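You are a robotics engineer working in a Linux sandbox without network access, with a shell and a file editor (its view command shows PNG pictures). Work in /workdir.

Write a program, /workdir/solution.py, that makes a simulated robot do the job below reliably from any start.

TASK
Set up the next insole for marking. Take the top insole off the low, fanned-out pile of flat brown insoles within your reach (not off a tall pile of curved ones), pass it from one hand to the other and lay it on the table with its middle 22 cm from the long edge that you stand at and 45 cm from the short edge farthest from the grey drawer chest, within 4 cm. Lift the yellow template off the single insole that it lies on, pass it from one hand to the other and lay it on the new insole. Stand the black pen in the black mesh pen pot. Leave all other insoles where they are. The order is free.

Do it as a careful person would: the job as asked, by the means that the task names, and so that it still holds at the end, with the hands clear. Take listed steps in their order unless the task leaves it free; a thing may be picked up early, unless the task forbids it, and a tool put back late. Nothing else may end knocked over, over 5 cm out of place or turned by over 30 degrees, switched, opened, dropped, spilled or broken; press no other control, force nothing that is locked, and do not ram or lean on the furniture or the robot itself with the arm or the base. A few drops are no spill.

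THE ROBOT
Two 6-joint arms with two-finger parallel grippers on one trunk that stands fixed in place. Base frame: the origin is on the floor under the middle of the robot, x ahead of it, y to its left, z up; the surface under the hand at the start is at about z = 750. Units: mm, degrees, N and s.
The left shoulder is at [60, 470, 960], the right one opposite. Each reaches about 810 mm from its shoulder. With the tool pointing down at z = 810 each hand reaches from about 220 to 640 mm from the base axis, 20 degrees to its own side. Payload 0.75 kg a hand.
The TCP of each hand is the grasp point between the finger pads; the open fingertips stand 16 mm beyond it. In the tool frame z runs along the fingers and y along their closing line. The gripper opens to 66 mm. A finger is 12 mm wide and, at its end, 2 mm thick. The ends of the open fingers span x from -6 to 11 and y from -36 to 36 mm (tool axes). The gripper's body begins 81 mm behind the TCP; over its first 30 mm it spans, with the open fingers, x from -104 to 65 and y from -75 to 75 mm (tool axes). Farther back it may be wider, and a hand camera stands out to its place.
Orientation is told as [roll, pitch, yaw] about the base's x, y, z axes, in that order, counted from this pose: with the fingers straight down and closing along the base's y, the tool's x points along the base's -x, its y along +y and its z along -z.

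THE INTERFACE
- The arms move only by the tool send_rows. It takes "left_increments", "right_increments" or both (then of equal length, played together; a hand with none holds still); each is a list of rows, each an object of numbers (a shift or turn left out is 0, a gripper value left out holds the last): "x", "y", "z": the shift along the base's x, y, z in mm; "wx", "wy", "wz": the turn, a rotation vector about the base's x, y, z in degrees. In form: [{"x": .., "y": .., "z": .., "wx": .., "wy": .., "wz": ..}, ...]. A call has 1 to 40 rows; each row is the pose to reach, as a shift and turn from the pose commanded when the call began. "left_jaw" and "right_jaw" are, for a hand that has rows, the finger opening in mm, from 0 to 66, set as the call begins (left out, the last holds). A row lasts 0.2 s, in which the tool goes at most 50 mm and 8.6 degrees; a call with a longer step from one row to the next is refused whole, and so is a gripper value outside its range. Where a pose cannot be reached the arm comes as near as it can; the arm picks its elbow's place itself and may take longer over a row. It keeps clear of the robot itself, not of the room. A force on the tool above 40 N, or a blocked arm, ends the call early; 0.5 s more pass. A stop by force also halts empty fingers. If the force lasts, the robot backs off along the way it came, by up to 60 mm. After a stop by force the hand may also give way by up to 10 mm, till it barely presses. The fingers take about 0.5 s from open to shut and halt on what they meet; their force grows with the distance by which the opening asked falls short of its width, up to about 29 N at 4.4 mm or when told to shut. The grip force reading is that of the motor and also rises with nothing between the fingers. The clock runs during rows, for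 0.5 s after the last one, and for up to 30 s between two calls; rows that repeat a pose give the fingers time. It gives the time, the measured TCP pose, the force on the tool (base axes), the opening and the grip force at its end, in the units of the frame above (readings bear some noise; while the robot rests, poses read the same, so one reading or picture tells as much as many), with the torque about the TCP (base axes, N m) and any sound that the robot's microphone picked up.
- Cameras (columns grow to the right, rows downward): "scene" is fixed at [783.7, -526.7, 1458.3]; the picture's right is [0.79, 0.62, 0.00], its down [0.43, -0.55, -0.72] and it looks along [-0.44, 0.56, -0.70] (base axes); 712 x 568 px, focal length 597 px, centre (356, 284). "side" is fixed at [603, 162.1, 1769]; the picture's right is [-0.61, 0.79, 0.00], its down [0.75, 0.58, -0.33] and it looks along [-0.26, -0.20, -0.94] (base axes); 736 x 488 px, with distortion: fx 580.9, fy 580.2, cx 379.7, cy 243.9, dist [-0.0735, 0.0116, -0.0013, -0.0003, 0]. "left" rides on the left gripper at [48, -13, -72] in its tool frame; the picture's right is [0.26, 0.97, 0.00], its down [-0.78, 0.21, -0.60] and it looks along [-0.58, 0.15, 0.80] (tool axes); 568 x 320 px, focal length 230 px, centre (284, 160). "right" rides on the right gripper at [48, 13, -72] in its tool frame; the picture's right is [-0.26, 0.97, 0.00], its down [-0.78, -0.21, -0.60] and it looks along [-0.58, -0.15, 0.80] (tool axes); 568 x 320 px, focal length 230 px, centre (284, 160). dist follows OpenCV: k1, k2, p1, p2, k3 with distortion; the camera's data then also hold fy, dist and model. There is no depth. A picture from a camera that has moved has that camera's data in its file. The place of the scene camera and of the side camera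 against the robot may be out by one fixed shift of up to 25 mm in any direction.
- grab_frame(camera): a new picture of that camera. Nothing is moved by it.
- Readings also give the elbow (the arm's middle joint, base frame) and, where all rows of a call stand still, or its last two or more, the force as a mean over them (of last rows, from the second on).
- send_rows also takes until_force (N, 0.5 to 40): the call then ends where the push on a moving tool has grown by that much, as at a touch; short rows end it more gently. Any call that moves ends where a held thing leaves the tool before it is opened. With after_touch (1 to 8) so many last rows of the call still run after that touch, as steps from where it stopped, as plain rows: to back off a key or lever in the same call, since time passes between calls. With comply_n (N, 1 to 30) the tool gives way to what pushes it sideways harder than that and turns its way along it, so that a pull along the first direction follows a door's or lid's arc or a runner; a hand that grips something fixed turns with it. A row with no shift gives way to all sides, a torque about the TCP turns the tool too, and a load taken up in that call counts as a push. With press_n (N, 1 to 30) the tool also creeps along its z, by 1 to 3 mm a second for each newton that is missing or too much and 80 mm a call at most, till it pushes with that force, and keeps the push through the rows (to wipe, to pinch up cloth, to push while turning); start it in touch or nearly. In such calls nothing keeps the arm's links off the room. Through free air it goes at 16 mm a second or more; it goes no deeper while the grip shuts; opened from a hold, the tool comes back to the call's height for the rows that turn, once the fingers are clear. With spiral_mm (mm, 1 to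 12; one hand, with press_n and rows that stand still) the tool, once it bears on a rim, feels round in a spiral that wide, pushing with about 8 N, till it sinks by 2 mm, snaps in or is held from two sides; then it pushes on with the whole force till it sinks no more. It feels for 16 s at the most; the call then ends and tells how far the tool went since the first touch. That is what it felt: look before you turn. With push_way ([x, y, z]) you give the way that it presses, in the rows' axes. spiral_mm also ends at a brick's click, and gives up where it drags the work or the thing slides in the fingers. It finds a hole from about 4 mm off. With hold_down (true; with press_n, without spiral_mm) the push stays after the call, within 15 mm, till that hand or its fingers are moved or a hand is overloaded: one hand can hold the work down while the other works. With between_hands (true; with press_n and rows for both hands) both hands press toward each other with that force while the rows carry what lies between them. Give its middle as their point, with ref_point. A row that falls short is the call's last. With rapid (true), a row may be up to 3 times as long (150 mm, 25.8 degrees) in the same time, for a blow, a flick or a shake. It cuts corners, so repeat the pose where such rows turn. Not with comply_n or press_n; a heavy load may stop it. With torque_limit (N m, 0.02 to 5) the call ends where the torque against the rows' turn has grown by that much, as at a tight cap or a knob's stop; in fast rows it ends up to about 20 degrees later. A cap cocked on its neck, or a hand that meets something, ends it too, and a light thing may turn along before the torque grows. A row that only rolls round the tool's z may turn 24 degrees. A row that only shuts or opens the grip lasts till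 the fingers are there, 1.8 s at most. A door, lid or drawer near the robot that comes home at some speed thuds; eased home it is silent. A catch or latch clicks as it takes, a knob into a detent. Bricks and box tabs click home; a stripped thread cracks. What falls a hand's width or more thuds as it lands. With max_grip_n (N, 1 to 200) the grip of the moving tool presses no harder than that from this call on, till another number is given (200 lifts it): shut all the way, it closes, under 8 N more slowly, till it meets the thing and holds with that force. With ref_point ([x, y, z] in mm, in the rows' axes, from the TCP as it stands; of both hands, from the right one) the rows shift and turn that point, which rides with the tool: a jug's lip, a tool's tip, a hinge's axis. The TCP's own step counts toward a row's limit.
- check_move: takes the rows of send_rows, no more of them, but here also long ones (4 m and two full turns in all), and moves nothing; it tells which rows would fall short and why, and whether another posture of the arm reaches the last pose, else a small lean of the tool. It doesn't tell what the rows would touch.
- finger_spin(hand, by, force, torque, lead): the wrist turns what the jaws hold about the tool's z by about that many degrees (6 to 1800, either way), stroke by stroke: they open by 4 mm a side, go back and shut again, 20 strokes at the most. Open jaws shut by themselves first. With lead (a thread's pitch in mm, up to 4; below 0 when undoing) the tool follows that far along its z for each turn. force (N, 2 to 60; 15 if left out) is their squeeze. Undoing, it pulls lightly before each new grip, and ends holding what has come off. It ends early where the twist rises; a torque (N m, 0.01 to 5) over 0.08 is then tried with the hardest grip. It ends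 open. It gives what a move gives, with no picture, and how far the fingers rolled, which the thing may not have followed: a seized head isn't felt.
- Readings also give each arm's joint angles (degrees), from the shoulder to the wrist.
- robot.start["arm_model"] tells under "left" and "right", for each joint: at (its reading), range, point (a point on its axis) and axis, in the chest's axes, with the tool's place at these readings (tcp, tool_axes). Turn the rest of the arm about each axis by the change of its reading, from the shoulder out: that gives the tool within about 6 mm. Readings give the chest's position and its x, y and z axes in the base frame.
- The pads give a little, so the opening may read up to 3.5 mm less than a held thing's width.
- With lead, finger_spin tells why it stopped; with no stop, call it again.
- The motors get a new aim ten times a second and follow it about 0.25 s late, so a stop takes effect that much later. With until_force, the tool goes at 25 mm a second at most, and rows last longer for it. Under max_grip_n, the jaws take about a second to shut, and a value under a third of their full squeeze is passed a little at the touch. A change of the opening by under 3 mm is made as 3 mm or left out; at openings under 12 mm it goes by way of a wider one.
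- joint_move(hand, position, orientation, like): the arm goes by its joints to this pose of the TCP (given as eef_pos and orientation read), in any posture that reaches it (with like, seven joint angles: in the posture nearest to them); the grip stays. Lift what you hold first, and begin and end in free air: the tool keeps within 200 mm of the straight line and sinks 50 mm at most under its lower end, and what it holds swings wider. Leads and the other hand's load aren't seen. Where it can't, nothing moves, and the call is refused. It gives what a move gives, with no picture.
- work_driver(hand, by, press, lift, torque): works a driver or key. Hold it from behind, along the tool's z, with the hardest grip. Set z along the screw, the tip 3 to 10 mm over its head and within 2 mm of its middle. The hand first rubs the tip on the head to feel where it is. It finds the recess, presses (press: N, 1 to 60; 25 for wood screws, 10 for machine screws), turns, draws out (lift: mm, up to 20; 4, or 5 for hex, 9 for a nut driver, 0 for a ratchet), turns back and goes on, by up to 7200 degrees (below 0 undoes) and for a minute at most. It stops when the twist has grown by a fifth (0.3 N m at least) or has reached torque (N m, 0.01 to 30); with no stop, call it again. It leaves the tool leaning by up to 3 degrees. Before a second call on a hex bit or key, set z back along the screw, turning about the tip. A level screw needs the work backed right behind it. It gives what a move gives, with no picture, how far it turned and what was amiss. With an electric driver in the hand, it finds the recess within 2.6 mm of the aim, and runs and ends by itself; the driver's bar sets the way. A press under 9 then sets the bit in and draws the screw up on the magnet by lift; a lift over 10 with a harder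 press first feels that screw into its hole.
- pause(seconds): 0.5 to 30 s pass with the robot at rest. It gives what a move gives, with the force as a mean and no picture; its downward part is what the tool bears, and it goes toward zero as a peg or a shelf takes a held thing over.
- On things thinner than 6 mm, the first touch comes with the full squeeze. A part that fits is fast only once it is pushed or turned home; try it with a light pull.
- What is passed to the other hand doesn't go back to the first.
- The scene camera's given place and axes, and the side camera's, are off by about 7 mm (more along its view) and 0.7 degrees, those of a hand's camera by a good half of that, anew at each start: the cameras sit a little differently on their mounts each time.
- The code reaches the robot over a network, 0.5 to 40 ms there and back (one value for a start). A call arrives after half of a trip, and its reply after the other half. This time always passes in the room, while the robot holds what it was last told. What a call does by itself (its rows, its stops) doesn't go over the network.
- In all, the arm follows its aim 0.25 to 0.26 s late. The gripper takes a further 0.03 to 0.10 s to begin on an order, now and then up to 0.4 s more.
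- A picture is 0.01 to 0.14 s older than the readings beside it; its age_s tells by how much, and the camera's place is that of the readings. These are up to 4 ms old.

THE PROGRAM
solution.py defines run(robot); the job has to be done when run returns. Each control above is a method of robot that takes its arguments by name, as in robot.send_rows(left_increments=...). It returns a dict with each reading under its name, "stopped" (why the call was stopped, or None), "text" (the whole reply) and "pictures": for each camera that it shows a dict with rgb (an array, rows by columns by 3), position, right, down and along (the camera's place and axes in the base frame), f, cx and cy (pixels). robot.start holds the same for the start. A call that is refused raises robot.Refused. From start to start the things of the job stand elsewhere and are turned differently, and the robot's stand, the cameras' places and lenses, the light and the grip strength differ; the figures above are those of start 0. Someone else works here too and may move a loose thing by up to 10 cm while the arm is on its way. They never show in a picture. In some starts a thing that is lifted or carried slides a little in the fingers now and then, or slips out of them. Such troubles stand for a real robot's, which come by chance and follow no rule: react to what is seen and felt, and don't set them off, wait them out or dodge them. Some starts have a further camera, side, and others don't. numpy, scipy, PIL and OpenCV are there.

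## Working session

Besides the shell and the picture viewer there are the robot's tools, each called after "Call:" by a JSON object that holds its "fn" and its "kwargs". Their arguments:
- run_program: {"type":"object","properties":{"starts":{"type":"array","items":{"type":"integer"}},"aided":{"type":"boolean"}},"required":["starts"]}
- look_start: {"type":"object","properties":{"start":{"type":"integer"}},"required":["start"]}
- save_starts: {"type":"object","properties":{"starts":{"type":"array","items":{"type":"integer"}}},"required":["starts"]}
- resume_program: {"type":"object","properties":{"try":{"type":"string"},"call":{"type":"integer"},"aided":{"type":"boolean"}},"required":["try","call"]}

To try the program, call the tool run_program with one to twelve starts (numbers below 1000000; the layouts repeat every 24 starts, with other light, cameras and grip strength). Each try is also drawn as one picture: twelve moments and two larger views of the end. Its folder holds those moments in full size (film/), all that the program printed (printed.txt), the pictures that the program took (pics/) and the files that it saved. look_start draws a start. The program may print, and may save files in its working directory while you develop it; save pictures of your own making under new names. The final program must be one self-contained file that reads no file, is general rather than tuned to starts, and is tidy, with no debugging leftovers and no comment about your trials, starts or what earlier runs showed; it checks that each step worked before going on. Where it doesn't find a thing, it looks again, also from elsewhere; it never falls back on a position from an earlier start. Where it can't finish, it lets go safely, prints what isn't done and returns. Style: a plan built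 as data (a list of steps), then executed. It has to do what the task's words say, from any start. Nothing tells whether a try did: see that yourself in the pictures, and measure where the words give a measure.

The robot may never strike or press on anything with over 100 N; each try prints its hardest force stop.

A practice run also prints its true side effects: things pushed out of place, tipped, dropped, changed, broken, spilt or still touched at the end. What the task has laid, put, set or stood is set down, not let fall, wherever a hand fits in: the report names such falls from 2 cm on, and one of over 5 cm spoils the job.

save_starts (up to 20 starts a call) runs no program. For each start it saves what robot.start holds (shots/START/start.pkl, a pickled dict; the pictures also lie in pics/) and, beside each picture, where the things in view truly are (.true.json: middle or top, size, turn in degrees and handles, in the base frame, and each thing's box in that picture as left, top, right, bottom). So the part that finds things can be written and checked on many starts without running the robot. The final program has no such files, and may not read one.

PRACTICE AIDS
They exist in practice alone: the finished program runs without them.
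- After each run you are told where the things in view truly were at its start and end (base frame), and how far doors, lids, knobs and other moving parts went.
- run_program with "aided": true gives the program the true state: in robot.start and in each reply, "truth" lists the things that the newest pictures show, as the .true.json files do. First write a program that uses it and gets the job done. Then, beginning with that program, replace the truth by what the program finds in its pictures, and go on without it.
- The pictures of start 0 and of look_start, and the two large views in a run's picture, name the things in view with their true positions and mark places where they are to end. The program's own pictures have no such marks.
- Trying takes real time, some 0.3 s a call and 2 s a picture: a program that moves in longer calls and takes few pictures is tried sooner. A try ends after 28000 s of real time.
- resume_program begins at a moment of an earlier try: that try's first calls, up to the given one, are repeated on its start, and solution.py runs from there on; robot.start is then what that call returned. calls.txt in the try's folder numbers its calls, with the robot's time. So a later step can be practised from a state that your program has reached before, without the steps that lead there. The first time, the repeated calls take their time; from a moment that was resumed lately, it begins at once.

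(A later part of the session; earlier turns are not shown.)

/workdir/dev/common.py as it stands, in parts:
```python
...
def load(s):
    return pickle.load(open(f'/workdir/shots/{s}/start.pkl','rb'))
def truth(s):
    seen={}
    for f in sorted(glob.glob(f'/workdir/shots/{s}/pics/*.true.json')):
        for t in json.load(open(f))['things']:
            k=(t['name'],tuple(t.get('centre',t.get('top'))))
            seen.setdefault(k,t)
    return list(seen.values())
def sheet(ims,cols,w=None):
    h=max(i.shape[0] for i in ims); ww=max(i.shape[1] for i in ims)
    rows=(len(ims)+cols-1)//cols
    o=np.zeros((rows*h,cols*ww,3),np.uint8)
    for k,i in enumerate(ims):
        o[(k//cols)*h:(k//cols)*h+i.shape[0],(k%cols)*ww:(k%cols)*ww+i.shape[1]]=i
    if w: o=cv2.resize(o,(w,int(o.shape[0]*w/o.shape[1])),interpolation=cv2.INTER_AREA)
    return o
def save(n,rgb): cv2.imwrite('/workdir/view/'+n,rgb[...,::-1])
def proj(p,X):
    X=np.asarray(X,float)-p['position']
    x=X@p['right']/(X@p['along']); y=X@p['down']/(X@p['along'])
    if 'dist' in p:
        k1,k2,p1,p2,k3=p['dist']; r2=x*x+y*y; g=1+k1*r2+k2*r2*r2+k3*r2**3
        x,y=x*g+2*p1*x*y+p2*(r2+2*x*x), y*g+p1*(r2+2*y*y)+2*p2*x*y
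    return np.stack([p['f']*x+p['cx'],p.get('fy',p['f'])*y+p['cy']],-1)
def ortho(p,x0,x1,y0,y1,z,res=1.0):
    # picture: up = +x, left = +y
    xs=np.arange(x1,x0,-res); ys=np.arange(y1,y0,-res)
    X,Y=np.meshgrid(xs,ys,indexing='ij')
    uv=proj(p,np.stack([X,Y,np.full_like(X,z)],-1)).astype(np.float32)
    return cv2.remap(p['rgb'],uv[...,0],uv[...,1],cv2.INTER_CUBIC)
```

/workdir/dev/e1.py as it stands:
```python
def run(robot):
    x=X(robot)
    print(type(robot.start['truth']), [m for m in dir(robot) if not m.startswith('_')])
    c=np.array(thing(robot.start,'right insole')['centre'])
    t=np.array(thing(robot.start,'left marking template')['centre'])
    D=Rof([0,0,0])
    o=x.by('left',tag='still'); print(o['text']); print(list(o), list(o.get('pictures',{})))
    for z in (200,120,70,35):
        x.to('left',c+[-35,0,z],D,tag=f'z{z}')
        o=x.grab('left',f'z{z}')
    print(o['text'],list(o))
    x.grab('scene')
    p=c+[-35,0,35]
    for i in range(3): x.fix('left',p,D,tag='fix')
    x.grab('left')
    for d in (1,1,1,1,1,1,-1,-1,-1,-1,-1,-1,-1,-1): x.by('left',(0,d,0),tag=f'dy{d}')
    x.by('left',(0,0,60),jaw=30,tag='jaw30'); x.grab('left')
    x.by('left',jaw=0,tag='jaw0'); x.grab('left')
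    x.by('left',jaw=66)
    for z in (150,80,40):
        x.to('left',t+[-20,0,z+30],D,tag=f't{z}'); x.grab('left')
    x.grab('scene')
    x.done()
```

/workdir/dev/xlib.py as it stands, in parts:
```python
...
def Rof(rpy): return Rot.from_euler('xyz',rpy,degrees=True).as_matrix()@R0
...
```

```bash
cd /workdir/runs/003_start6; ls . pics film | head -80; head -c 6500 printed.txt; head -5 calls.txt
```

```text
.:
calls.txt
film
film.png
log.pkl
pics
printed.txt
solution.py

film:
00_0s.png
01_6s.png
02_8s.png
03_8s.png
04_13s.png
05_19s.png
06_25s.png
07_31s.png
08_36s.png
09_36s.png
10_36s.png
11_36s.png

pics:
000_left.json
000_left.png
000_right.json
000_right.png
000_scene.json
000_scene.png
000_side.json
000_side.png
003_left.json
003_left.png
005_left.json
005_left.png
008_left.json
008_left.png
010_left.json
010_left.png
011_scene.json
011_scene.png
015_left.json
015_left.png
034_left.json
034_left.png
036_left.json
036_left.png
040_left.json
040_left.png
042_left.json
042_left.png
045_left.json
045_left.png
046_scene.json
046_scene.png
<class 'list'> ['Refused', 'start']
still      left t=1.2 p=[ 328.6  133.  1033.5] rpy=[0.6, 0.3, 0.0] err=[0.  0.2 0. ] [0. 0. 0.] F=[-1.0, 1.3, 0.1] open=66.0 g=0.1 stop=None
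t: 1.2
left_eef_pos: [328.6, 133.0, 1033.5]
left_orientation: [0.6, 0.3, 0.0]
left_force: [-1.0, 1.3, 0.1]
left_mean force: [-0.1, 0.67, -0.16]
left_torque: [-0.1, 0.08, 0.02]
left_opening: 66.0
left_grasp_force: 0.1
left_joint angles: [51.5, 14.6, 0.0, 75.8, -0.1, 90.3, 51.5]
left_elbow: [143.1, 365.9, 1235.1]
right_eef_pos: [308.8, -174.7, 1076.4]
right_orientation: [-0.5, 0.3, 0.0]
right_force: [-0.6, -1.3, -1.1]
right_mean force: [-1.06, -1.2, -0.91]
right_torque: [0.07, 0.04, 0.02]
right_opening: 66.0
right_grasp_force: 0.0
right_joint angles: [49.9, 5.7, 0.0, 79.8, 0.0, 95.1, 49.9]
right_elbow: [117.1, -401.9, 1252.9]
left joints allow a turn about the tool's z of: [220.0, -120.0]
chest position: [-0.0, 0.0, 960.0]
chest axes: [[1.0, 0.0, 0.0], [0.0, 1.0, 0.0], [0.0, 0.0, 1.0]]
['stopped', 'text', 't', 'left_eef_pos', 'left_orientation', 'left_force', 'left_mean force', 'left_torque', 'left_opening', 'left_grasp_force', 'left_joint angles', 'left_elbow', 'right_eef_pos', 'right_orientation', 'right_force', 'right_mean force', 'right_torque', 'right_opening', 'right_grasp_force', 'right_joint angles', 'right_elbow', "left joints allow a turn about the tool's z of", 'chest position', 'chest axes', 'truth', 'pictures'] []
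z200       left t=3.3 p=[424.4 261.3 996.5] rpy=[-0.3, 0.4, 0.2] err=[-0.6  0.3  0.5] [-0.3  0.4  0.2] F=[9.7, -7.1, 5.7] open=66.0 g=0.1 stop=None
z120       left t=4.9 p=[424.4 262.  921.3] rpy=[-0.8, -0.4, 0.4] err=[-0.6  1.   5.3] [-0.8 -0.4  0.4] F=[3.8, -1.8, 6.3] open=66.0 g=0.1 stop=None
z70        left t=6.2 p=[424.  262.4 872.9] rpy=[-0.8, -0.4, 0.3] err=[-1.   1.4  6.9] [-0.8 -0.4  0.3] F=[2.9, -1.1, 6.2] open=66.0 g=0.1 stop=None
z35        left t=7.6 p=[425.4 263.2 839.1] rpy=[-0.7, -0.4, 0.1] err=[0.4 2.2 8.1] [-0.7 -0.4  0.1] F=[1.9, -1.6, 5.8] open=66.0 g=0.0 stop=None
taken ['stopped', 'text', 'taken', 'truth', 'pictures']
fix        left t=8.8 p=[423.2 263.6 829.7] rpy=[0.0, 0.5, 0.2] err=[-1.4  4.8  6.8] [-0.7  0.1  0.3] F=[-2.8, 3.1, 5.2] open=66.0 g=0.0 stop=None
fix        left t=9.9 p=[422.8 262.  828.6] rpy=[0.2, 0.3, -0.2] err=[-3.6  5.8  4.4] [-0.5  0.4  0.1] F=[-8.9, 6.4, 2.5] open=66.0 g=0.0 stop=None
fix        left t=11.0 p=[424.8 260.3 829.8] rpy=[0.1, -0.1, 0.0] err=[-3.8  5.1  3.2] [-0.4  0.3  0.1] F=[-13.3, 7.3, 1.7] open=66.0 g=0.1 stop=None
dy1        left t=12.2 p=[425.  260.1 829.9] rpy=[0.0, -0.2, -0.1] err=[-3.6  3.9  3.3] [-0.5  0.2 -0. ] F=[-6.2, 2.8, 2.1] open=66.0 g=0.0 stop=None
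dy1        left t=13.3 p=[425.1 260.  829.9] rpy=[0.0, -0.2, -0.1] err=[-3.5  2.8  3.3] [-0.5  0.2 -0. ] F=[-6.1, 3.1, 2.3] open=66.0 g=0.1 stop=None
dy1        left t=14.4 p=[425.2 259.9 829.8] rpy=[0.0, -0.2, -0.1] err=[-3.4  1.7  3.2] [-0.5  0.2 -0. ] F=[-3.6, 1.3, 1.8] open=66.0 g=0.1 stop=None
dy1        left t=15.6 p=[425.2 260.  829.7] rpy=[0.0, -0.2, -0.1] err=[-3.4  0.8  3.1] [-0.5  0.2 -0. ] F=[1.0, -0.8, 3.4] open=66.0 g=0.1 stop=None
dy1        left t=16.7 p=[425.6 260.7 829.6] rpy=[0.0, -0.2, -0.1] err=[-3.   0.5  3. ] [-0.5  0.2 -0. ] F=[1.4, -2.9, 2.6] open=66.0 g=0.2 stop=None
dy1        left t=17.8 p=[425.8 261.7 829.1] rpy=[0.0, -0.3, -0.1] err=[-2.8  0.5  2.5] [-0.5  0.1 -0. ] F=[3.2, -3.1, 3.2] open=66.0 g=0.0 stop=None
dy-1       left t=18.9 p=[425.7 261.8 828.9] rpy=[0.0, -0.3, -0.1] err=[-2.9  1.6  2.3] [-0.5  0.1 -0. ] F=[2.9, -1.7, 2.8] open=66.0 g=0.1 stop=None
dy-1       left t=20.1 p=[425.6 261.8 828.8] rpy=[0.0, -0.3, -0.1] err=[-3.   2.6  2.2] [-0.5  0.1 -0. ] F=[-0.6, 0.7, 2.7] open=66.0 g=0.0 stop=None
dy-1       left t=21.2 p=[425.7 261.7 828.8] rpy=[0.0, -0.3, -0.1] err=[-2.9  3.5  2.2] [-0.5  0.1 -0. ] F=[-5.0, 3.4, 2.1] open=66.0 g=0.0 stop=None
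dy-1       left t=22.3 p=[425.7 261.  828.7] rpy=[0.0, -0.3, -0.1] err=[-2.9  3.8  2.1] [-0.5  0.1 -0. ] F=[-9.6, 7.3, 0.1] open=66.0 g=0.0 stop=None
dy-1       left t=23.5 p=[425.2 259.9 828.9] rpy=[0.0, -0.3, -0.1] err=[-3.4  3.7  2.3] [-0.5  0.1 -0. ] F=[-6.6, 4.9, 0.6] open=66.0 g=0.0 stop=None
dy-1       left t=24.6 p=[425.  259.1 829. ] rpy=[0.0, -0.3, -0.1] err=[-3.6  3.9  2.4] [-0.5  0.1 -0. ] F=[-9.9, 6.2, 0.7] open=66.0 g=0.1 stop=None
dy-1       left t=25.7 p=[425.2 258.6 829. ] rpy=[0.0, -0.3, -0.1] err=[-3.4  4.4  2.4] [-0.5  0.1 -0. ] F=[-10.7, 8.2, 0.8] open=66.0 g=0.0 stop=None
dy-1       left t=26.9 p=[424.7 257.6 829.1] rpy=[0.0, -0.3, -0.1] err=[-3.9  4.4  2.5] [-0.5  0.1 -0. ] F=[-12.2, 7.3, 0.3] open=66.0 g=0.1 stop=None
jaw30      left t=28.2 p=[423.8 257.2 876.8] rpy=[1.0, 1.4, 0.0] err=[-4.8  4.  -9.8] [0.5 1.8 0.1] F=[-1.9, 1.5, -8.4] open=30.0 g=0.0 stop=None
jaw0       left t=29.5 p=[424.9 256.9 879.2] rpy=[0.7, 1.0, 0.0] err=[-3.7  3.7 -7.4] [0.2 1.4 0.1] F=[3.4, -2.6, -7.2] open=0.0 g=22.4 stop=None
           left t=31.1 p=[425.1 256.9 879.7] rpy=[0.7, 0.9, 0.0] err=[-3.5  3.7 -6.9] [0.2 1.3 0.1] F=[4.9, -3.1, -4.7] open=66.0 g=0.1 stop=None
t150       left t=33.2 p=[344.8 129.  938.2] rpy=[0.3, 0.0, -0.1] err=[-0.2  4.  -0.8] [ 0.3 -0.  -0.1] F=[-7.1, 10.5, -5.5] open=66.0 g=0.1 stop=None
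t80        left t=34.8 p=[344.3 127.  877.2] rpy=[-0.4, -0.6, -0.2] err=[-0.7  2.   8.2] [-0.4 -0.6 -0.2] F=[2.1, -2.5, 6.2] open=66.0 g=0.0 stop=None
t40        left t=36.1 p=[344.7 126.7 837.7] rpy=[-0.5, -0.6, -0.1] err=[-0.3  1.7  8.7] [-0.5 -0.6 -0.1] F=[2.7, -3.7, 6.4] open=66.0 g=0.1 stop=None
1 1.2 s send_rows
2 3.3 s send_rows
3 3.3 s grab_frame
4 4.9 s send_rows
5 4.9 s grab_frame
```

```bash
cd /workdir/dev; cat >> common.py <<'E'
def pic(run,name):
    b=f'/workdir/runs/{run}/pics/{name}'
    p={k:(np.array(v) if isinstance(v,list) else v) for k,v in json.load(open(b+'.json')).items()}
    p['rgb']=cv2.imread(b+'.png')[...,::-1].copy(); return p
def pics(run,cam=''):
    return [os.path.basename(f)[:-4] for f in sorted(glob.glob(f'/workdir/runs/{run}/pics/*{cam}.png'))]
def label(im,t):
    im=im.copy(); cv2.putText(im,str(t),(5,20),0,0.6,(255,0,0),2); return im
E
python3 -c "
from common import *
r='003_start6'
save('z.png',sheet([label(pic(r,n)['rgb'][::-1,::-1],n) for n in pics(r,'left')[1:] if n[:3]!='015'],3))
"
```

```text
(no output)
```

View /workdir/view/z.png

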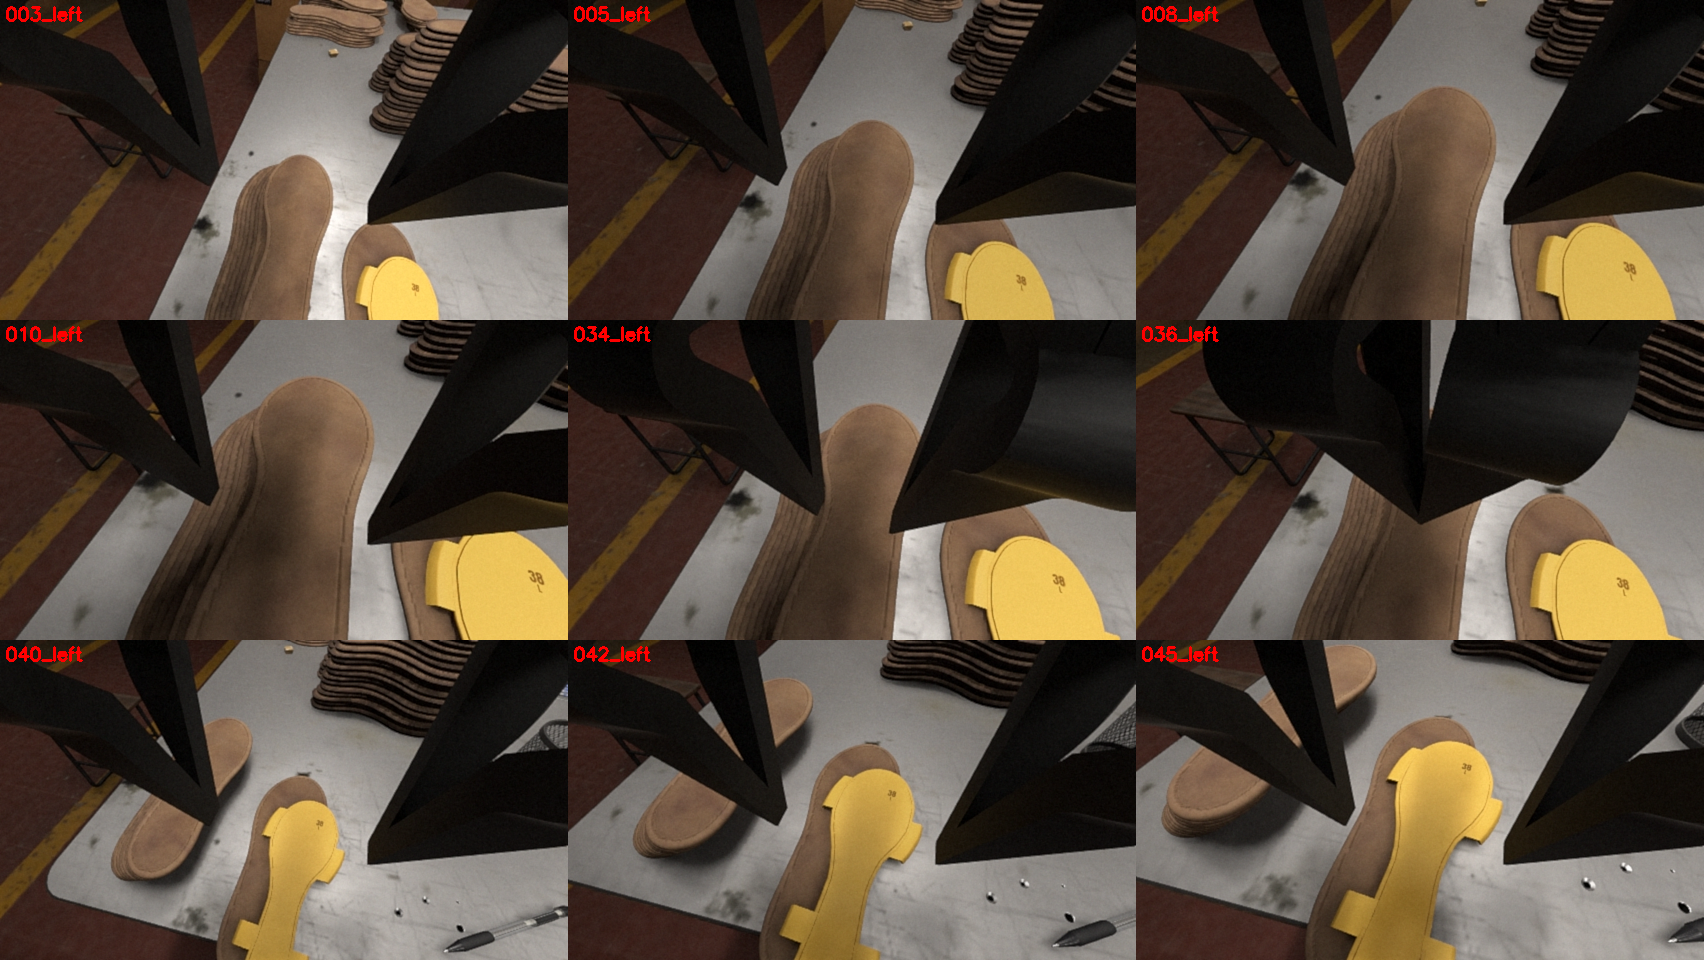

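```bash
cd /workdir/dev; python3 -c "
from common import *
r='003_start6'
def g(im): return (255*(im/255.)**0.6).astype(np.uint8)
a=g(pic(r,'010_left')['rgb'][::-1,::-1][40:,110:430]); b=g(pic(r,'045_left')['rgb'][::-1,::-1][40:,10:400])
save('z.png',np.hstack([cv2.resize(i,None,fx=2.8,fy=2.8,interpolation=cv2.INTER_CUBIC) for i in (a,b)]))
"
python3 - <<'E'
import pickle,numpy as np
np.set_printoptions(precision=2,suppress=True,linewidth=200)
for s in (0,4,9,14):
    d=pickle.load(open(f'/workdir/shots/{s}/start.pkl','rb'))
    for h in ('left','right'):
        m=d['arm_model'][h]; P=np.array(m['point']); t=np.array(m['tcp'])
        print(s,h,m['at'],np.linalg.norm(P[3]-P[1]),np.linalg.norm(P[5]-P[3]),np.linalg.norm(t-P[5]))
        p=d['pictures'][h]
        from xlib import *
        R=Rof(d[h+'_orientation']); print('   ',R.T@(p['position']-d[h+'_eef_pos']),R.T@p['right'],R.T@p['down'],R.T@p['along'],p['f'],p['rgb'].shape,p.get('dist'))
for s in range(40):
    d=pickle.load(open(f'/workdir/shots/{s}/start.pkl','rb'))
    print(s,[(c,p['f'],p['rgb'].shape[:2],'dist' in p) for c,p in d['pictures'].items() if c!='right']) if s<12 else 0
E
```

```text
0 left [53.21, 23.51, 0.0, 62.45, -0.03, 94.92, 53.07] 305.9239774846032 299.94334465028555 199.72288301544216
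    [ 48.21 -12.99 -72.95] [ 0.26  0.97 -0.  ] [-0.77  0.21 -0.6 ] [-0.58  0.15  0.8 ] 229.8 (320, 568, 3) None
0 right [49.57, 4.58, 0.0, 72.39, 0.0, 103.64, 49.54] 305.8562570881949 300.04028062911823 199.71064067795686
    [ 47.8   12.37 -72.28] [-0.26  0.97 -0.  ] [-0.77 -0.21 -0.6 ] [-0.58 -0.15  0.8 ] 229.8 (320, 568, 3) None
4 left [-44.01, 2.83, 0.0, 81.98, -0.02, 97.41, -44.04] 305.85128739307277 300.03268155319347 199.74608882278517
    [ 47.75 -13.1  -72.58] [0.26 0.97 0.  ] [-0.78  0.2  -0.6 ] [-0.58  0.15  0.8 ] 229.8 (320, 568, 3) None
4 right [51.45, 14.33, 0.0, 76.0, 0.09, 90.26, 51.23] 305.82329865463157 300.015666257614 199.7105405330425
    [ 47.76  12.66 -72.66] [-0.26  0.97  0.  ] [-0.78 -0.21 -0.6 ] [-0.58 -0.15  0.8 ] 229.8 (320, 568, 3) None
9 left [63.41, 35.46, 0.0, 42.51, 0.03, 102.91, 63.23] 305.8385194837302 300.0432802113722 199.72315839681687
    [ 48.38 -12.97 -72.65] [0.25 0.97 0.  ] [-0.78  0.21 -0.6 ] [-0.58  0.15  0.8 ] 229.8 (320, 568, 3) None
9 right [37.66, -3.5, 0.0, 79.31, -0.07, 104.72, 37.56] 305.8796822281598 299.9526295934076 199.70783660137127
    [ 48.18  12.5  -72.24] [-0.26  0.97  0.  ] [-0.78 -0.21 -0.6 ] [-0.58 -0.15  0.8 ] 229.8 (320, 568, 3) None
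14 left [-40.05, 2.56, 0.01, 93.98, 0.02, 85.65, -40.06] 305.81407750461716 299.97748248826946 199.74396111021733
    [ 47.86 -12.58 -72.81] [0.26 0.97 0.  ] [-0.78  0.21 -0.6 ] [-0.58  0.15  0.8 ] 229.8 (320, 568, 3) None
14 right [50.14, 6.9, 0.0, 78.76, -0.02, 94.94, 50.0] 305.87005410794956 300.04378013883235 199.8108355420196
    [ 47.75  12.86 -71.97] [-0.26  0.97 -0.  ] [-0.78 -0.21 -0.6 ] [-0.58 -0.15  0.8 ] 229.8 (320, 568, 3) None
0 [('scene', 597.0, (568, 712), False), ('left', 229.8, (320, 568), False), ('side', 580.9, (488, 736), True)]
1 [('scene', 614.9, (568, 712), False), ('left', 229.8, (320, 568), False), ('side', 560.3, (488, 736), True)]
2 [('scene', 777.0, (568, 712), False), ('left', 229.8, (320, 568), False), ('side', 618.5, (488, 736), True)]
3 [('scene', 647.7, (568, 712), False), ('left', 229.8, (320, 568), False), ('side', 618.5, (488, 736), True)]
4 [('scene', 545.9, (568, 712), False), ('left', 229.8, (320, 568), False), ('side', 490.9, (488, 736), True)]
5 [('scene', 730.2, (568, 712), False), ('left', 229.8, (320, 568), False), ('side', 584.1, (488, 736), True)]
6 [('scene', 767.1, (568, 712), False), ('left', 229.8, (320, 568), False), ('side', 618.5, (488, 736), True)]
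7 [('scene', 617.8, (568, 712), False), ('left', 229.8, (320, 568), False), ('side', 556.6, (488, 736), True)]
8 [('scene', 634.1, (568, 712), False), ('left', 229.8, (320, 568), False), ('side', 403.4, (488, 736), True)]
9 [('scene', 648.5, (568, 712), False), ('left', 229.8, (320, 568), False), ('side', 494.0, (488, 736), True)]
10 [('scene', 595.9, (568, 712), False), ('left', 229.8, (320, 568), False), ('side', 618.5, (488, 736), True)]
11 [('scene', 716.6, (568, 712), False), ('left', 229.8, (320, 568), False), ('side', 460.9, (488, 736), True)]
```

View /workdir/view/z.png

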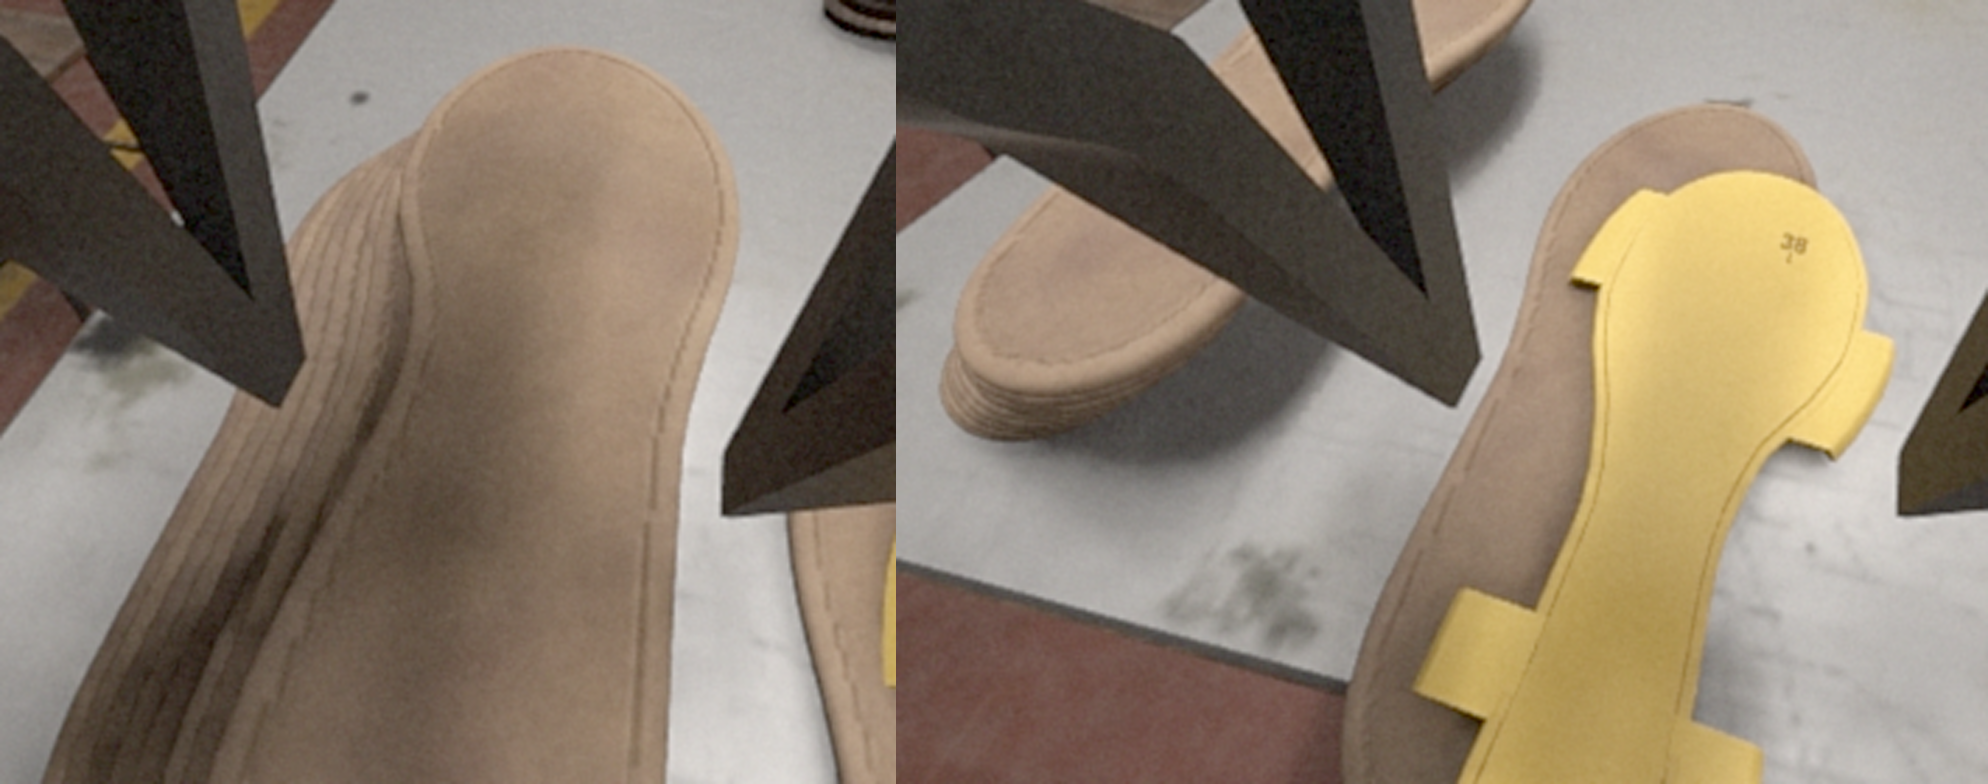

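```bash
cd /workdir/dev; cat > calib.py <<'E'
from common import *
from scipy.optimize import least_squares
from scipy.spatial.transform import Rotation as Rot
X0,X1,Y0,Y1,RES=200,900,-520,460,1.5
def offs(s):
    t=[t for t in truth(s) if t['name']=='right insole'][0]['centre']; return np.array([t[0]-410,t[1]-261,0.])
def getcam(s,c):
    p=dict(load(s)['pictures'][c]); p['position']=p['position']-offs(s)
    A=np.array([p['right'],p['down'],p['along']]); u,_,v=np.linalg.svd(A); A=u@v
    p['right'],p['down'],p['along']=A
    return p
def moved(p,v):
    q=dict(p); R=Rot.from_rotvec(np.radians(v[3:])).as_matrix(); q['position']=p['position']+v[:3]
    for k in('right','down','along'): q[k]=R@p[k]
    return q
def prep(p):
    o=ortho(p,X0,X1,Y0,Y1,750,RES).astype(np.float32)
    g=o.mean(2); b=cv2.GaussianBlur(o,(0,0),1.5)
    sat=(b.max(2)-b.min(2))/(b.max(2)+8)
    tab=((sat<0.17)&(cv2.medianBlur(g.astype(np.uint8),21)>85)).astype(np.uint8)
    tab=cv2.erode(cv2.morphologyEx(tab,cv2.MORPH_CLOSE,np.ones((9,9))),np.ones((13,13))).astype(np.float32)
    tab*=cv2.erode((g>0).astype(np.uint8),np.ones((15,15)))
    l=np.log(g+10); m=cv2.GaussianBlur(l*tab,(0,0),6)/(cv2.GaussianBlur(tab,(0,0),6)+1e-4)
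    h=np.clip(cv2.GaussianBlur(l,(0,0),0.8)-m,-.25,.25)*tab
    return h,tab
def matches(h,tab,ref,rt,S):
    out=[];W=22
    for i in range(W+S,h.shape[0]-W-S,20):
        for j in range(W+S,h.shape[1]-W-S,20):
            if tab[i-W:i+W,j-W:j+W].mean()<.6 or rt[i-W:i+W,j-W:j+W].mean()<.6: continue
            r=cv2.matchTemplate(h[i-W-S:i+W+S,j-W-S:j+W+S],ref[i-W:i+W,j-W:j+W],cv2.TM_CCOEFF_NORMED)
            a,b=np.unravel_index(r.argmax(),r.shape)
            if r[a,b]<.45 or min(a,b)==0 or max(a,b)==2*S: continue
            da=.5*(r[a-1,b]-r[a+1,b])/(r[a-1,b]-2*r[a,b]+r[a+1,b]); db=.5*(r[a,b-1]-r[a,b+1])/(r[a,b-1]-2*r[a,b]+r[a,b+1])
            out.append((X1-i*RES,Y1-j*RES,X1-(i+a-S+da)*RES,Y1-(j+b-S+db)*RES))
    return np.array(out)
def fit(p,M):
    z=np.full((len(M),1),750.); uv=proj(p,np.hstack([M[:,2:],z])); Xw=np.hstack([M[:,:2],z])
    v=np.zeros(6); v[:2]=np.median(M[:,:2]-M[:,2:],0)
    for fs in (2,.4):
        r=least_squares(lambda v:np.r_[(proj(moved(p,v),Xw)-uv).ravel(),v[:3]/60,v[3:]/4],v,loss='cauchy',f_scale=fs); v=r.x
    e=np.linalg.norm(r.fun[:-6].reshape(-1,2),axis=1)
    return moved(p,v),(e<1).sum(),np.median(e)
if __name__=='__main__':
    keys=[(s,c) for s in range(40) for c in('scene','side')]
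    cams={k:getcam(*k) for k in keys}; nom=dict(cams)
    ref,rt=prep(cams[(5,'side')]); good={}
    for it,S in enumerate((26,26,5)):
        acc=0;w=0
        for k in keys:
            M=matches(*prep(cams[k]),ref,rt,S)
            if len(M)<12: good[k]=(0,9); continue
            q,n,e=fit(cams[k],M); good[k]=(n,e)
            if n>=15 and e<1:
                cams[k]=q; h,t=prep(q); acc=acc+h; w=w+t
        ref=(acc/(w+.5)).astype(np.float32); rt=(w>1).astype(np.float32)
        print(it,sum(n>=15 and e<1 for n,e in good.values()),np.median([e for n,e in good.values()]),flush=True)
    ok=[k for k in keys if good[k][0]>=25 and good[k][1]<.6]
    d=np.array([cams[k]['position']-nom[k]['position'] for k in ok]); print(len(ok),d.mean(0),d.std(0))
    pickle.dump((cams,nom,ok,ref,rt),open('cams.pkl','wb'))
    save('z.png',np.repeat(np.clip(128+ref*900,0,255).astype(np.uint8)[...,None],3,2))
E
time python3 calib.py
```

```text
0 78 0.13740810305889595
1 78 0.09196248709683086
2 78 0.08885261314054692
78 [14.84858606 -2.92323404  7.57300373] [10.06437392 10.3943773   5.63952022]
real	1m1.558s
user	1m0.532s
sys	0m2.458s
```

```bash
cd /workdir/dev; cat > calib2.py <<'E'
from calib import *
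from scipy.sparse import lil_matrix
cams,nom,ok,ref,rt=pickle.load(open('cams.pkl','rb'))
# gauge: a homography of the reference plane, cameras refitted, priors on them
obs={}
for k in ok:
    M=matches(*prep(cams[k]),ref,rt,4)
    M=M[np.hypot(*(M[:,:2]-M[:,2:]).T)<1.2]
    obs[k]=(M[:,:2],proj(cams[k],np.c_[M[:,2:],np.full(len(M),750.)]))
def warp(g,P):
    u=(P-[500,0])/400; a=u+g[:2]/400+u@g[2:6].reshape(2,2)/100
    a=a/(1+u@g[6:8]/100)[:,None]
    return np.c_[a*400+[500,0],np.full(len(P),750.)]
def res(x):
    r=[]
    for i,k in enumerate(ok):
        v=x[8+6*i:14+6*i]; P,uv=obs[k]
        r+= [(proj(moved(nom[k],v),warp(x[:8],P))-uv).ravel()/.3, v[:3]/10, v[3:]/.5]
    return np.concatenate(r)
n=len(res(np.zeros(8+6*len(ok)))); S=lil_matrix((n,8+6*len(ok))); S[:,:8]=1; a=0
for i,k in enumerate(ok):
    m=2*len(obs[k][0])+6; S[a:a+m,8+6*i:14+6*i]=1; a+=m
x=np.zeros(8+6*len(ok))
from scipy.optimize._numdiff import approx_derivative,group_columns
import scipy.sparse.linalg as sl
S=S.tocsr(); G=group_columns(S)
for it in range(6):
    r=res(x); J=approx_derivative(res,x,sparsity=(S,G),method='2-point',abs_step=1e-4)
    x=x-np.linalg.solve((J.T@J).toarray(),J.T@r); print((r**2).mean())
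print(x[:8].round(2)); V=x[8:].reshape(-1,6); print(V.mean(0).round(2),V.std(0).round(2))
print(np.c_[V[:20:2],V[1:20:2]].round(1))
out={k:moved(nom[k],V[i]) for i,k in enumerate(ok)}
pickle.dump(out,open('cams2.pkl','wb'))
ims=[]
for z in (750,766,798):
    acc=0;w=0
    for k,p in out.items():
        if z>750 and p['along'][2]>-.85: continue
        o=ortho(p,180,560,50,420,z,0.55).astype(np.float32); m=(o.mean(2)>60)[...,None]
        acc=acc+o*m; w=w+m
    im=(acc/(w+1e-3)).astype(np.uint8)
    for g in range(200,560,50): cv2.line(im,(0,int((560-g)/.55)),(im.shape[1],int((560-g)/.55)),(0,0,255),1)
    for g in range(100,420,50): cv2.line(im,(int((420-g)/.55),0),(int((420-g)/.55),im.shape[0]),(0,0,255),1)
    ims.append(im)
save('z.png',sheet(ims,3))
E
time python3 calib2.py
```

```text
902.20707307723
0.2922242268902618
0.15130329213319602
0.15130296716339034
0.15130296716334476
0.15130296716334546
[-1.391e+01  1.590e+00 -7.500e-01 -1.200e-01  1.600e-01 -7.200e-01
  1.000e-02  8.000e-02]
[-0.    0.    0.6   0.08 -0.03 -0.04] [ 9.33 10.51  5.65  0.32  0.35  0.3 ]
[[ -1.1  -9.9  -4.3  -0.   -0.5  -0.1  -1.9 -10.2  -1.5   0.1  -0.    0.4]
 [ 10.3  -4.6  -0.1   0.    0.5  -0.1   6.2 -15.5  -2.1   0.   -0.6   0. ]
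 [ 11.5  14.3  11.    0.3   0.1  -0.3  -0.8   8.4  -0.4   0.2  -0.2   0.2]
 [ 17.3  -0.6   8.7  -0.2   1.   -0.5   7.2  -4.4  -6.2  -0.   -0.5  -0.2]
 [  0.8 -13.7  -2.5  -0.2  -0.2   0.5  -5.1   5.7   7.6  -0.5   0.3   0.4]
 [-12.3   2.4  -8.   -0.1   0.1  -0.1   5.7  -8.2   7.8   0.    0.1  -0.4]
 [  7.1 -12.   -3.2   0.6   0.4  -0.3  14.6   0.6   0.7  -0.2   0.6  -0.3]
 [ 12.5  -5.3   6.   -0.1   0.2   0.2  -6.8  -3.5  10.5  -0.6  -0.2  -0.2]
 [ -9.1  -6.5   0.2   0.3   0.5  -0.2  -6.6 -14.9  -1.   -0.4  -0.1  -0.4]
 [ -6.   -7.    3.    0.5  -0.4   0.3   6.4  21.7  -1.6  -0.1  -0.2   0.2]]
real	0m24.908s
user	0m24.066s
sys	0m2.061s
```

View /workdir/view/z.png

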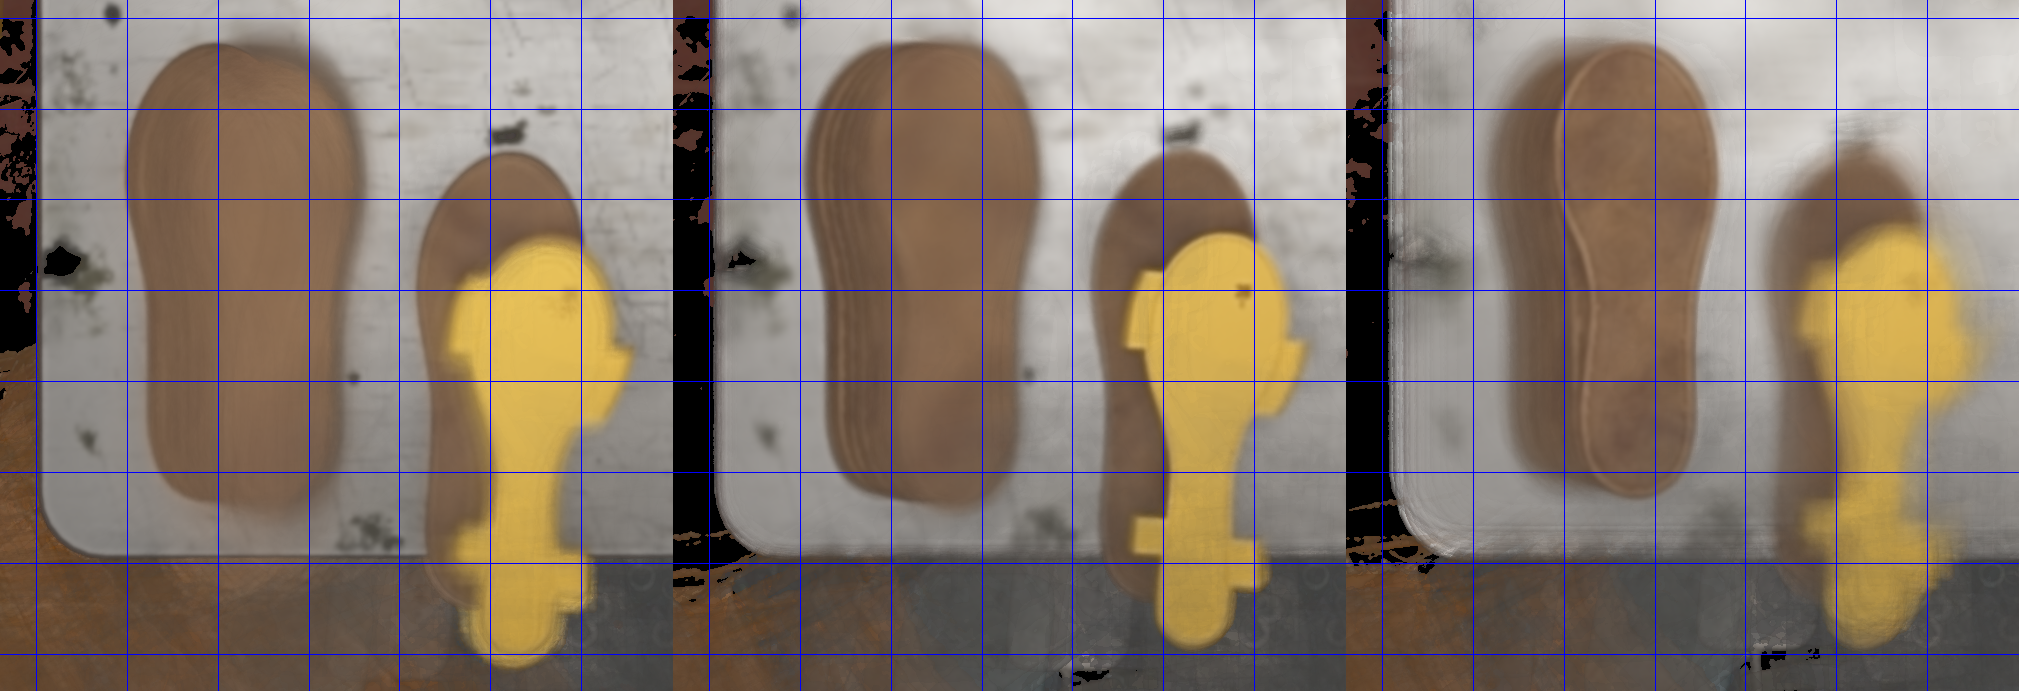

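```bash
cd /workdir/dev; cat > shape1.py <<'E'
from common import *
cams=pickle.load(open('cams2.pkl','rb'))
def samp(p,P,im=None):
    uv=proj(p,P).astype(np.float32); return cv2.remap(p['rgb'] if im is None else im,uv[...,0],uv[...,1],cv2.INTER_CUBIC).astype(np.float32)
def grid(x0,x1,y0,y1,res): return np.meshgrid(np.arange(x1,x0,-res),np.arange(y1,y0,-res),indexing='ij')
def hp(o):
    l=np.log(o.mean(2)+10); return np.clip(l-cv2.GaussianBlur(l,(0,0),4),-.08,.08)
X,Y=grid(278,545,208,314,.7)
ks=[k for k,p in cams.items() if (lambda o:((o[...,0]>1.2*o[...,2])&(o[...,0]>70)).mean()>.98)(samp(p,np.stack([X,Y,X*0+798],-1))[30:-30,60:-60])]
print(len(ks))
zs=np.arange(790,806,1.); sc=[]
for z in zs:
    m=np.mean([hp(samp(cams[k],np.stack([X,Y,X*0+z],-1))) for k in ks],0); sc.append(m**2)
sc=np.array(sc)
for x in range(290,540,15):
    b=np.abs(X-x)<8; print(x,[ (zs[sc[:,b&mm].sum(1).argmax()]) for mm in (Y>275,Y<245,(Y>248)&(Y<272))])
E
python3 shape1.py
```

```text
70
290 [np.float64(797.0), np.float64(790.0), np.float64(791.0)]
305 [np.float64(797.0), np.float64(797.0), np.float64(797.0)]
320 [np.float64(798.0), np.float64(799.0), np.float64(798.0)]
335 [np.float64(799.0), np.float64(800.0), np.float64(800.0)]
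350 [np.float64(800.0), np.float64(800.0), np.float64(800.0)]
365 [np.float64(795.0), np.float64(800.0), np.float64(801.0)]
380 [np.float64(794.0), np.float64(800.0), np.float64(800.0)]
395 [np.float64(798.0), np.float64(799.0), np.float64(799.0)]
410 [np.float64(797.0), np.float64(798.0), np.float64(798.0)]
425 [np.float64(797.0), np.float64(797.0), np.float64(797.0)]
440 [np.float64(796.0), np.float64(796.0), np.float64(796.0)]
455 [np.float64(796.0), np.float64(796.0), np.float64(796.0)]
470 [np.float64(796.0), np.float64(796.0), np.float64(796.0)]
485 [np.float64(795.0), np.float64(797.0), np.float64(796.0)]
500 [np.float64(795.0), np.float64(791.0), np.float64(796.0)]
515 [np.float64(795.0), np.float64(792.0), np.float64(796.0)]
530 [np.float64(794.0), np.float64(793.0), np.float64(792.0)]
```

```bash
cd /workdir/dev; cat > shape2.py <<'E'
from common import *
cams=pickle.load(open('cams2.pkl','rb'))
def samp(p,P,im=None):
    uv=proj(p,P).astype(np.float32); return cv2.remap(p['rgb'] if im is None else im,uv[...,0],uv[...,1],cv2.INTER_CUBIC).astype(np.float32)
def grid(x0,x1,y0,y1,res): return np.meshgrid(np.arange(x1,x0,-res),np.arange(y1,y0,-res),indexing='ij')
def zi(x): return 795.7+5*np.sin(np.pi*np.clip((x-283)/(445-283),0,1))**2
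def gridlines(im,x1,y1,res,step=10):
    o=im.copy()
    for g in range(100,600,step):
        c=(0,0,255) if g%50==0 else (0,120,120)
        cv2.line(o,(0,int(round((x1-g)/res))),(im.shape[1],int(round((x1-g)/res))),c,1)
        if g%20==0: cv2.putText(im,str(g),(0,int((x1-g)/res)),0,.4,(255,0,0),1)
    for g in range(0,420,step):
        c=(0,0,255) if g%50==0 else (0,120,120)
        cv2.line(o,(int(round((y1-g)/res)),0),(int(round((y1-g)/res)),im.shape[0]),c,1)
        if g%20==0: cv2.putText(im,str(g),(int((y1-g)/res),12),0,.4,(255,0,0),1)
    return cv2.addWeighted(im,.7,o,.3,0)
if __name__=='__main__':
    X,Y=grid(270,550,195,325,.25)
    P=np.stack([X,Y,zi(X)-2],-1)
    L=[o for o in (samp(p,P) for k,p in cams.items() if p['along'][2]<-.8) if ((o[...,0]>1.2*o[...,2])&(o[...,0]>70))[100:-100,180:-180].mean()>.98]
    a=np.mean(L,0); a=np.clip(a+1.5*(a-cv2.GaussianBlur(a,(0,0),6)),0,255).astype(np.uint8)
    a=gridlines(a,550,325,.25)
    # template: sweep of the yellow mask's sharpness
    X,Y=grid(180,460,55,195,.5)
    def yel(o): return np.clip(((o[...,0]+o[...,1])/2-o[...,2])/(o.max(-1)+1)*5-1.6,0,1)*(o[...,1]>120)
    ks=[k for k,p in cams.items() if yel(samp(p,np.stack([X,Y,X*0+765],-1))).sum()*.25>11500]
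    print(len(L),len(ks))
    zs=np.arange(752,776,1.); sc=[]
    for z in zs:
        m=np.mean([yel(samp(cams[k],np.stack([X,Y,X*0+z],-1))) for k in ks],0); sc.append(m*(1-m))
    sc=np.array(sc)
    for x in range(205,440,12):
        b=np.abs(X-x)<6; print(x,[int(zs[sc[:,b&mm].sum(1).argmin()]) for mm in (Y>128,Y<122)])
    X,Y=grid(180,460,55,195,.25)
    b=np.mean([samp(cams[k],np.stack([X,Y,X*0+766],-1)) for k in ks if cams[k]['along'][2]<-.85],0); b=np.clip(b+1.5*(b-cv2.GaussianBlur(b,(0,0),6)),0,255).astype(np.uint8)
    save('z.png',np.hstack([a,gridlines(b,460,195,.25)]))
E
python3 shape2.py
```

```text
37 54
205 [775, 775]
217 [760, 758]
229 [761, 760]
241 [763, 753]
253 [764, 759]
265 [763, 758]
277 [764, 761]
289 [764, 761]
301 [763, 761]
313 [763, 760]
325 [763, 760]
337 [763, 753]
349 [763, 753]
361 [763, 754]
373 [759, 757]
385 [759, 759]
397 [758, 760]
409 [761, 759]
421 [763, 760]
433 [752, 752]
```

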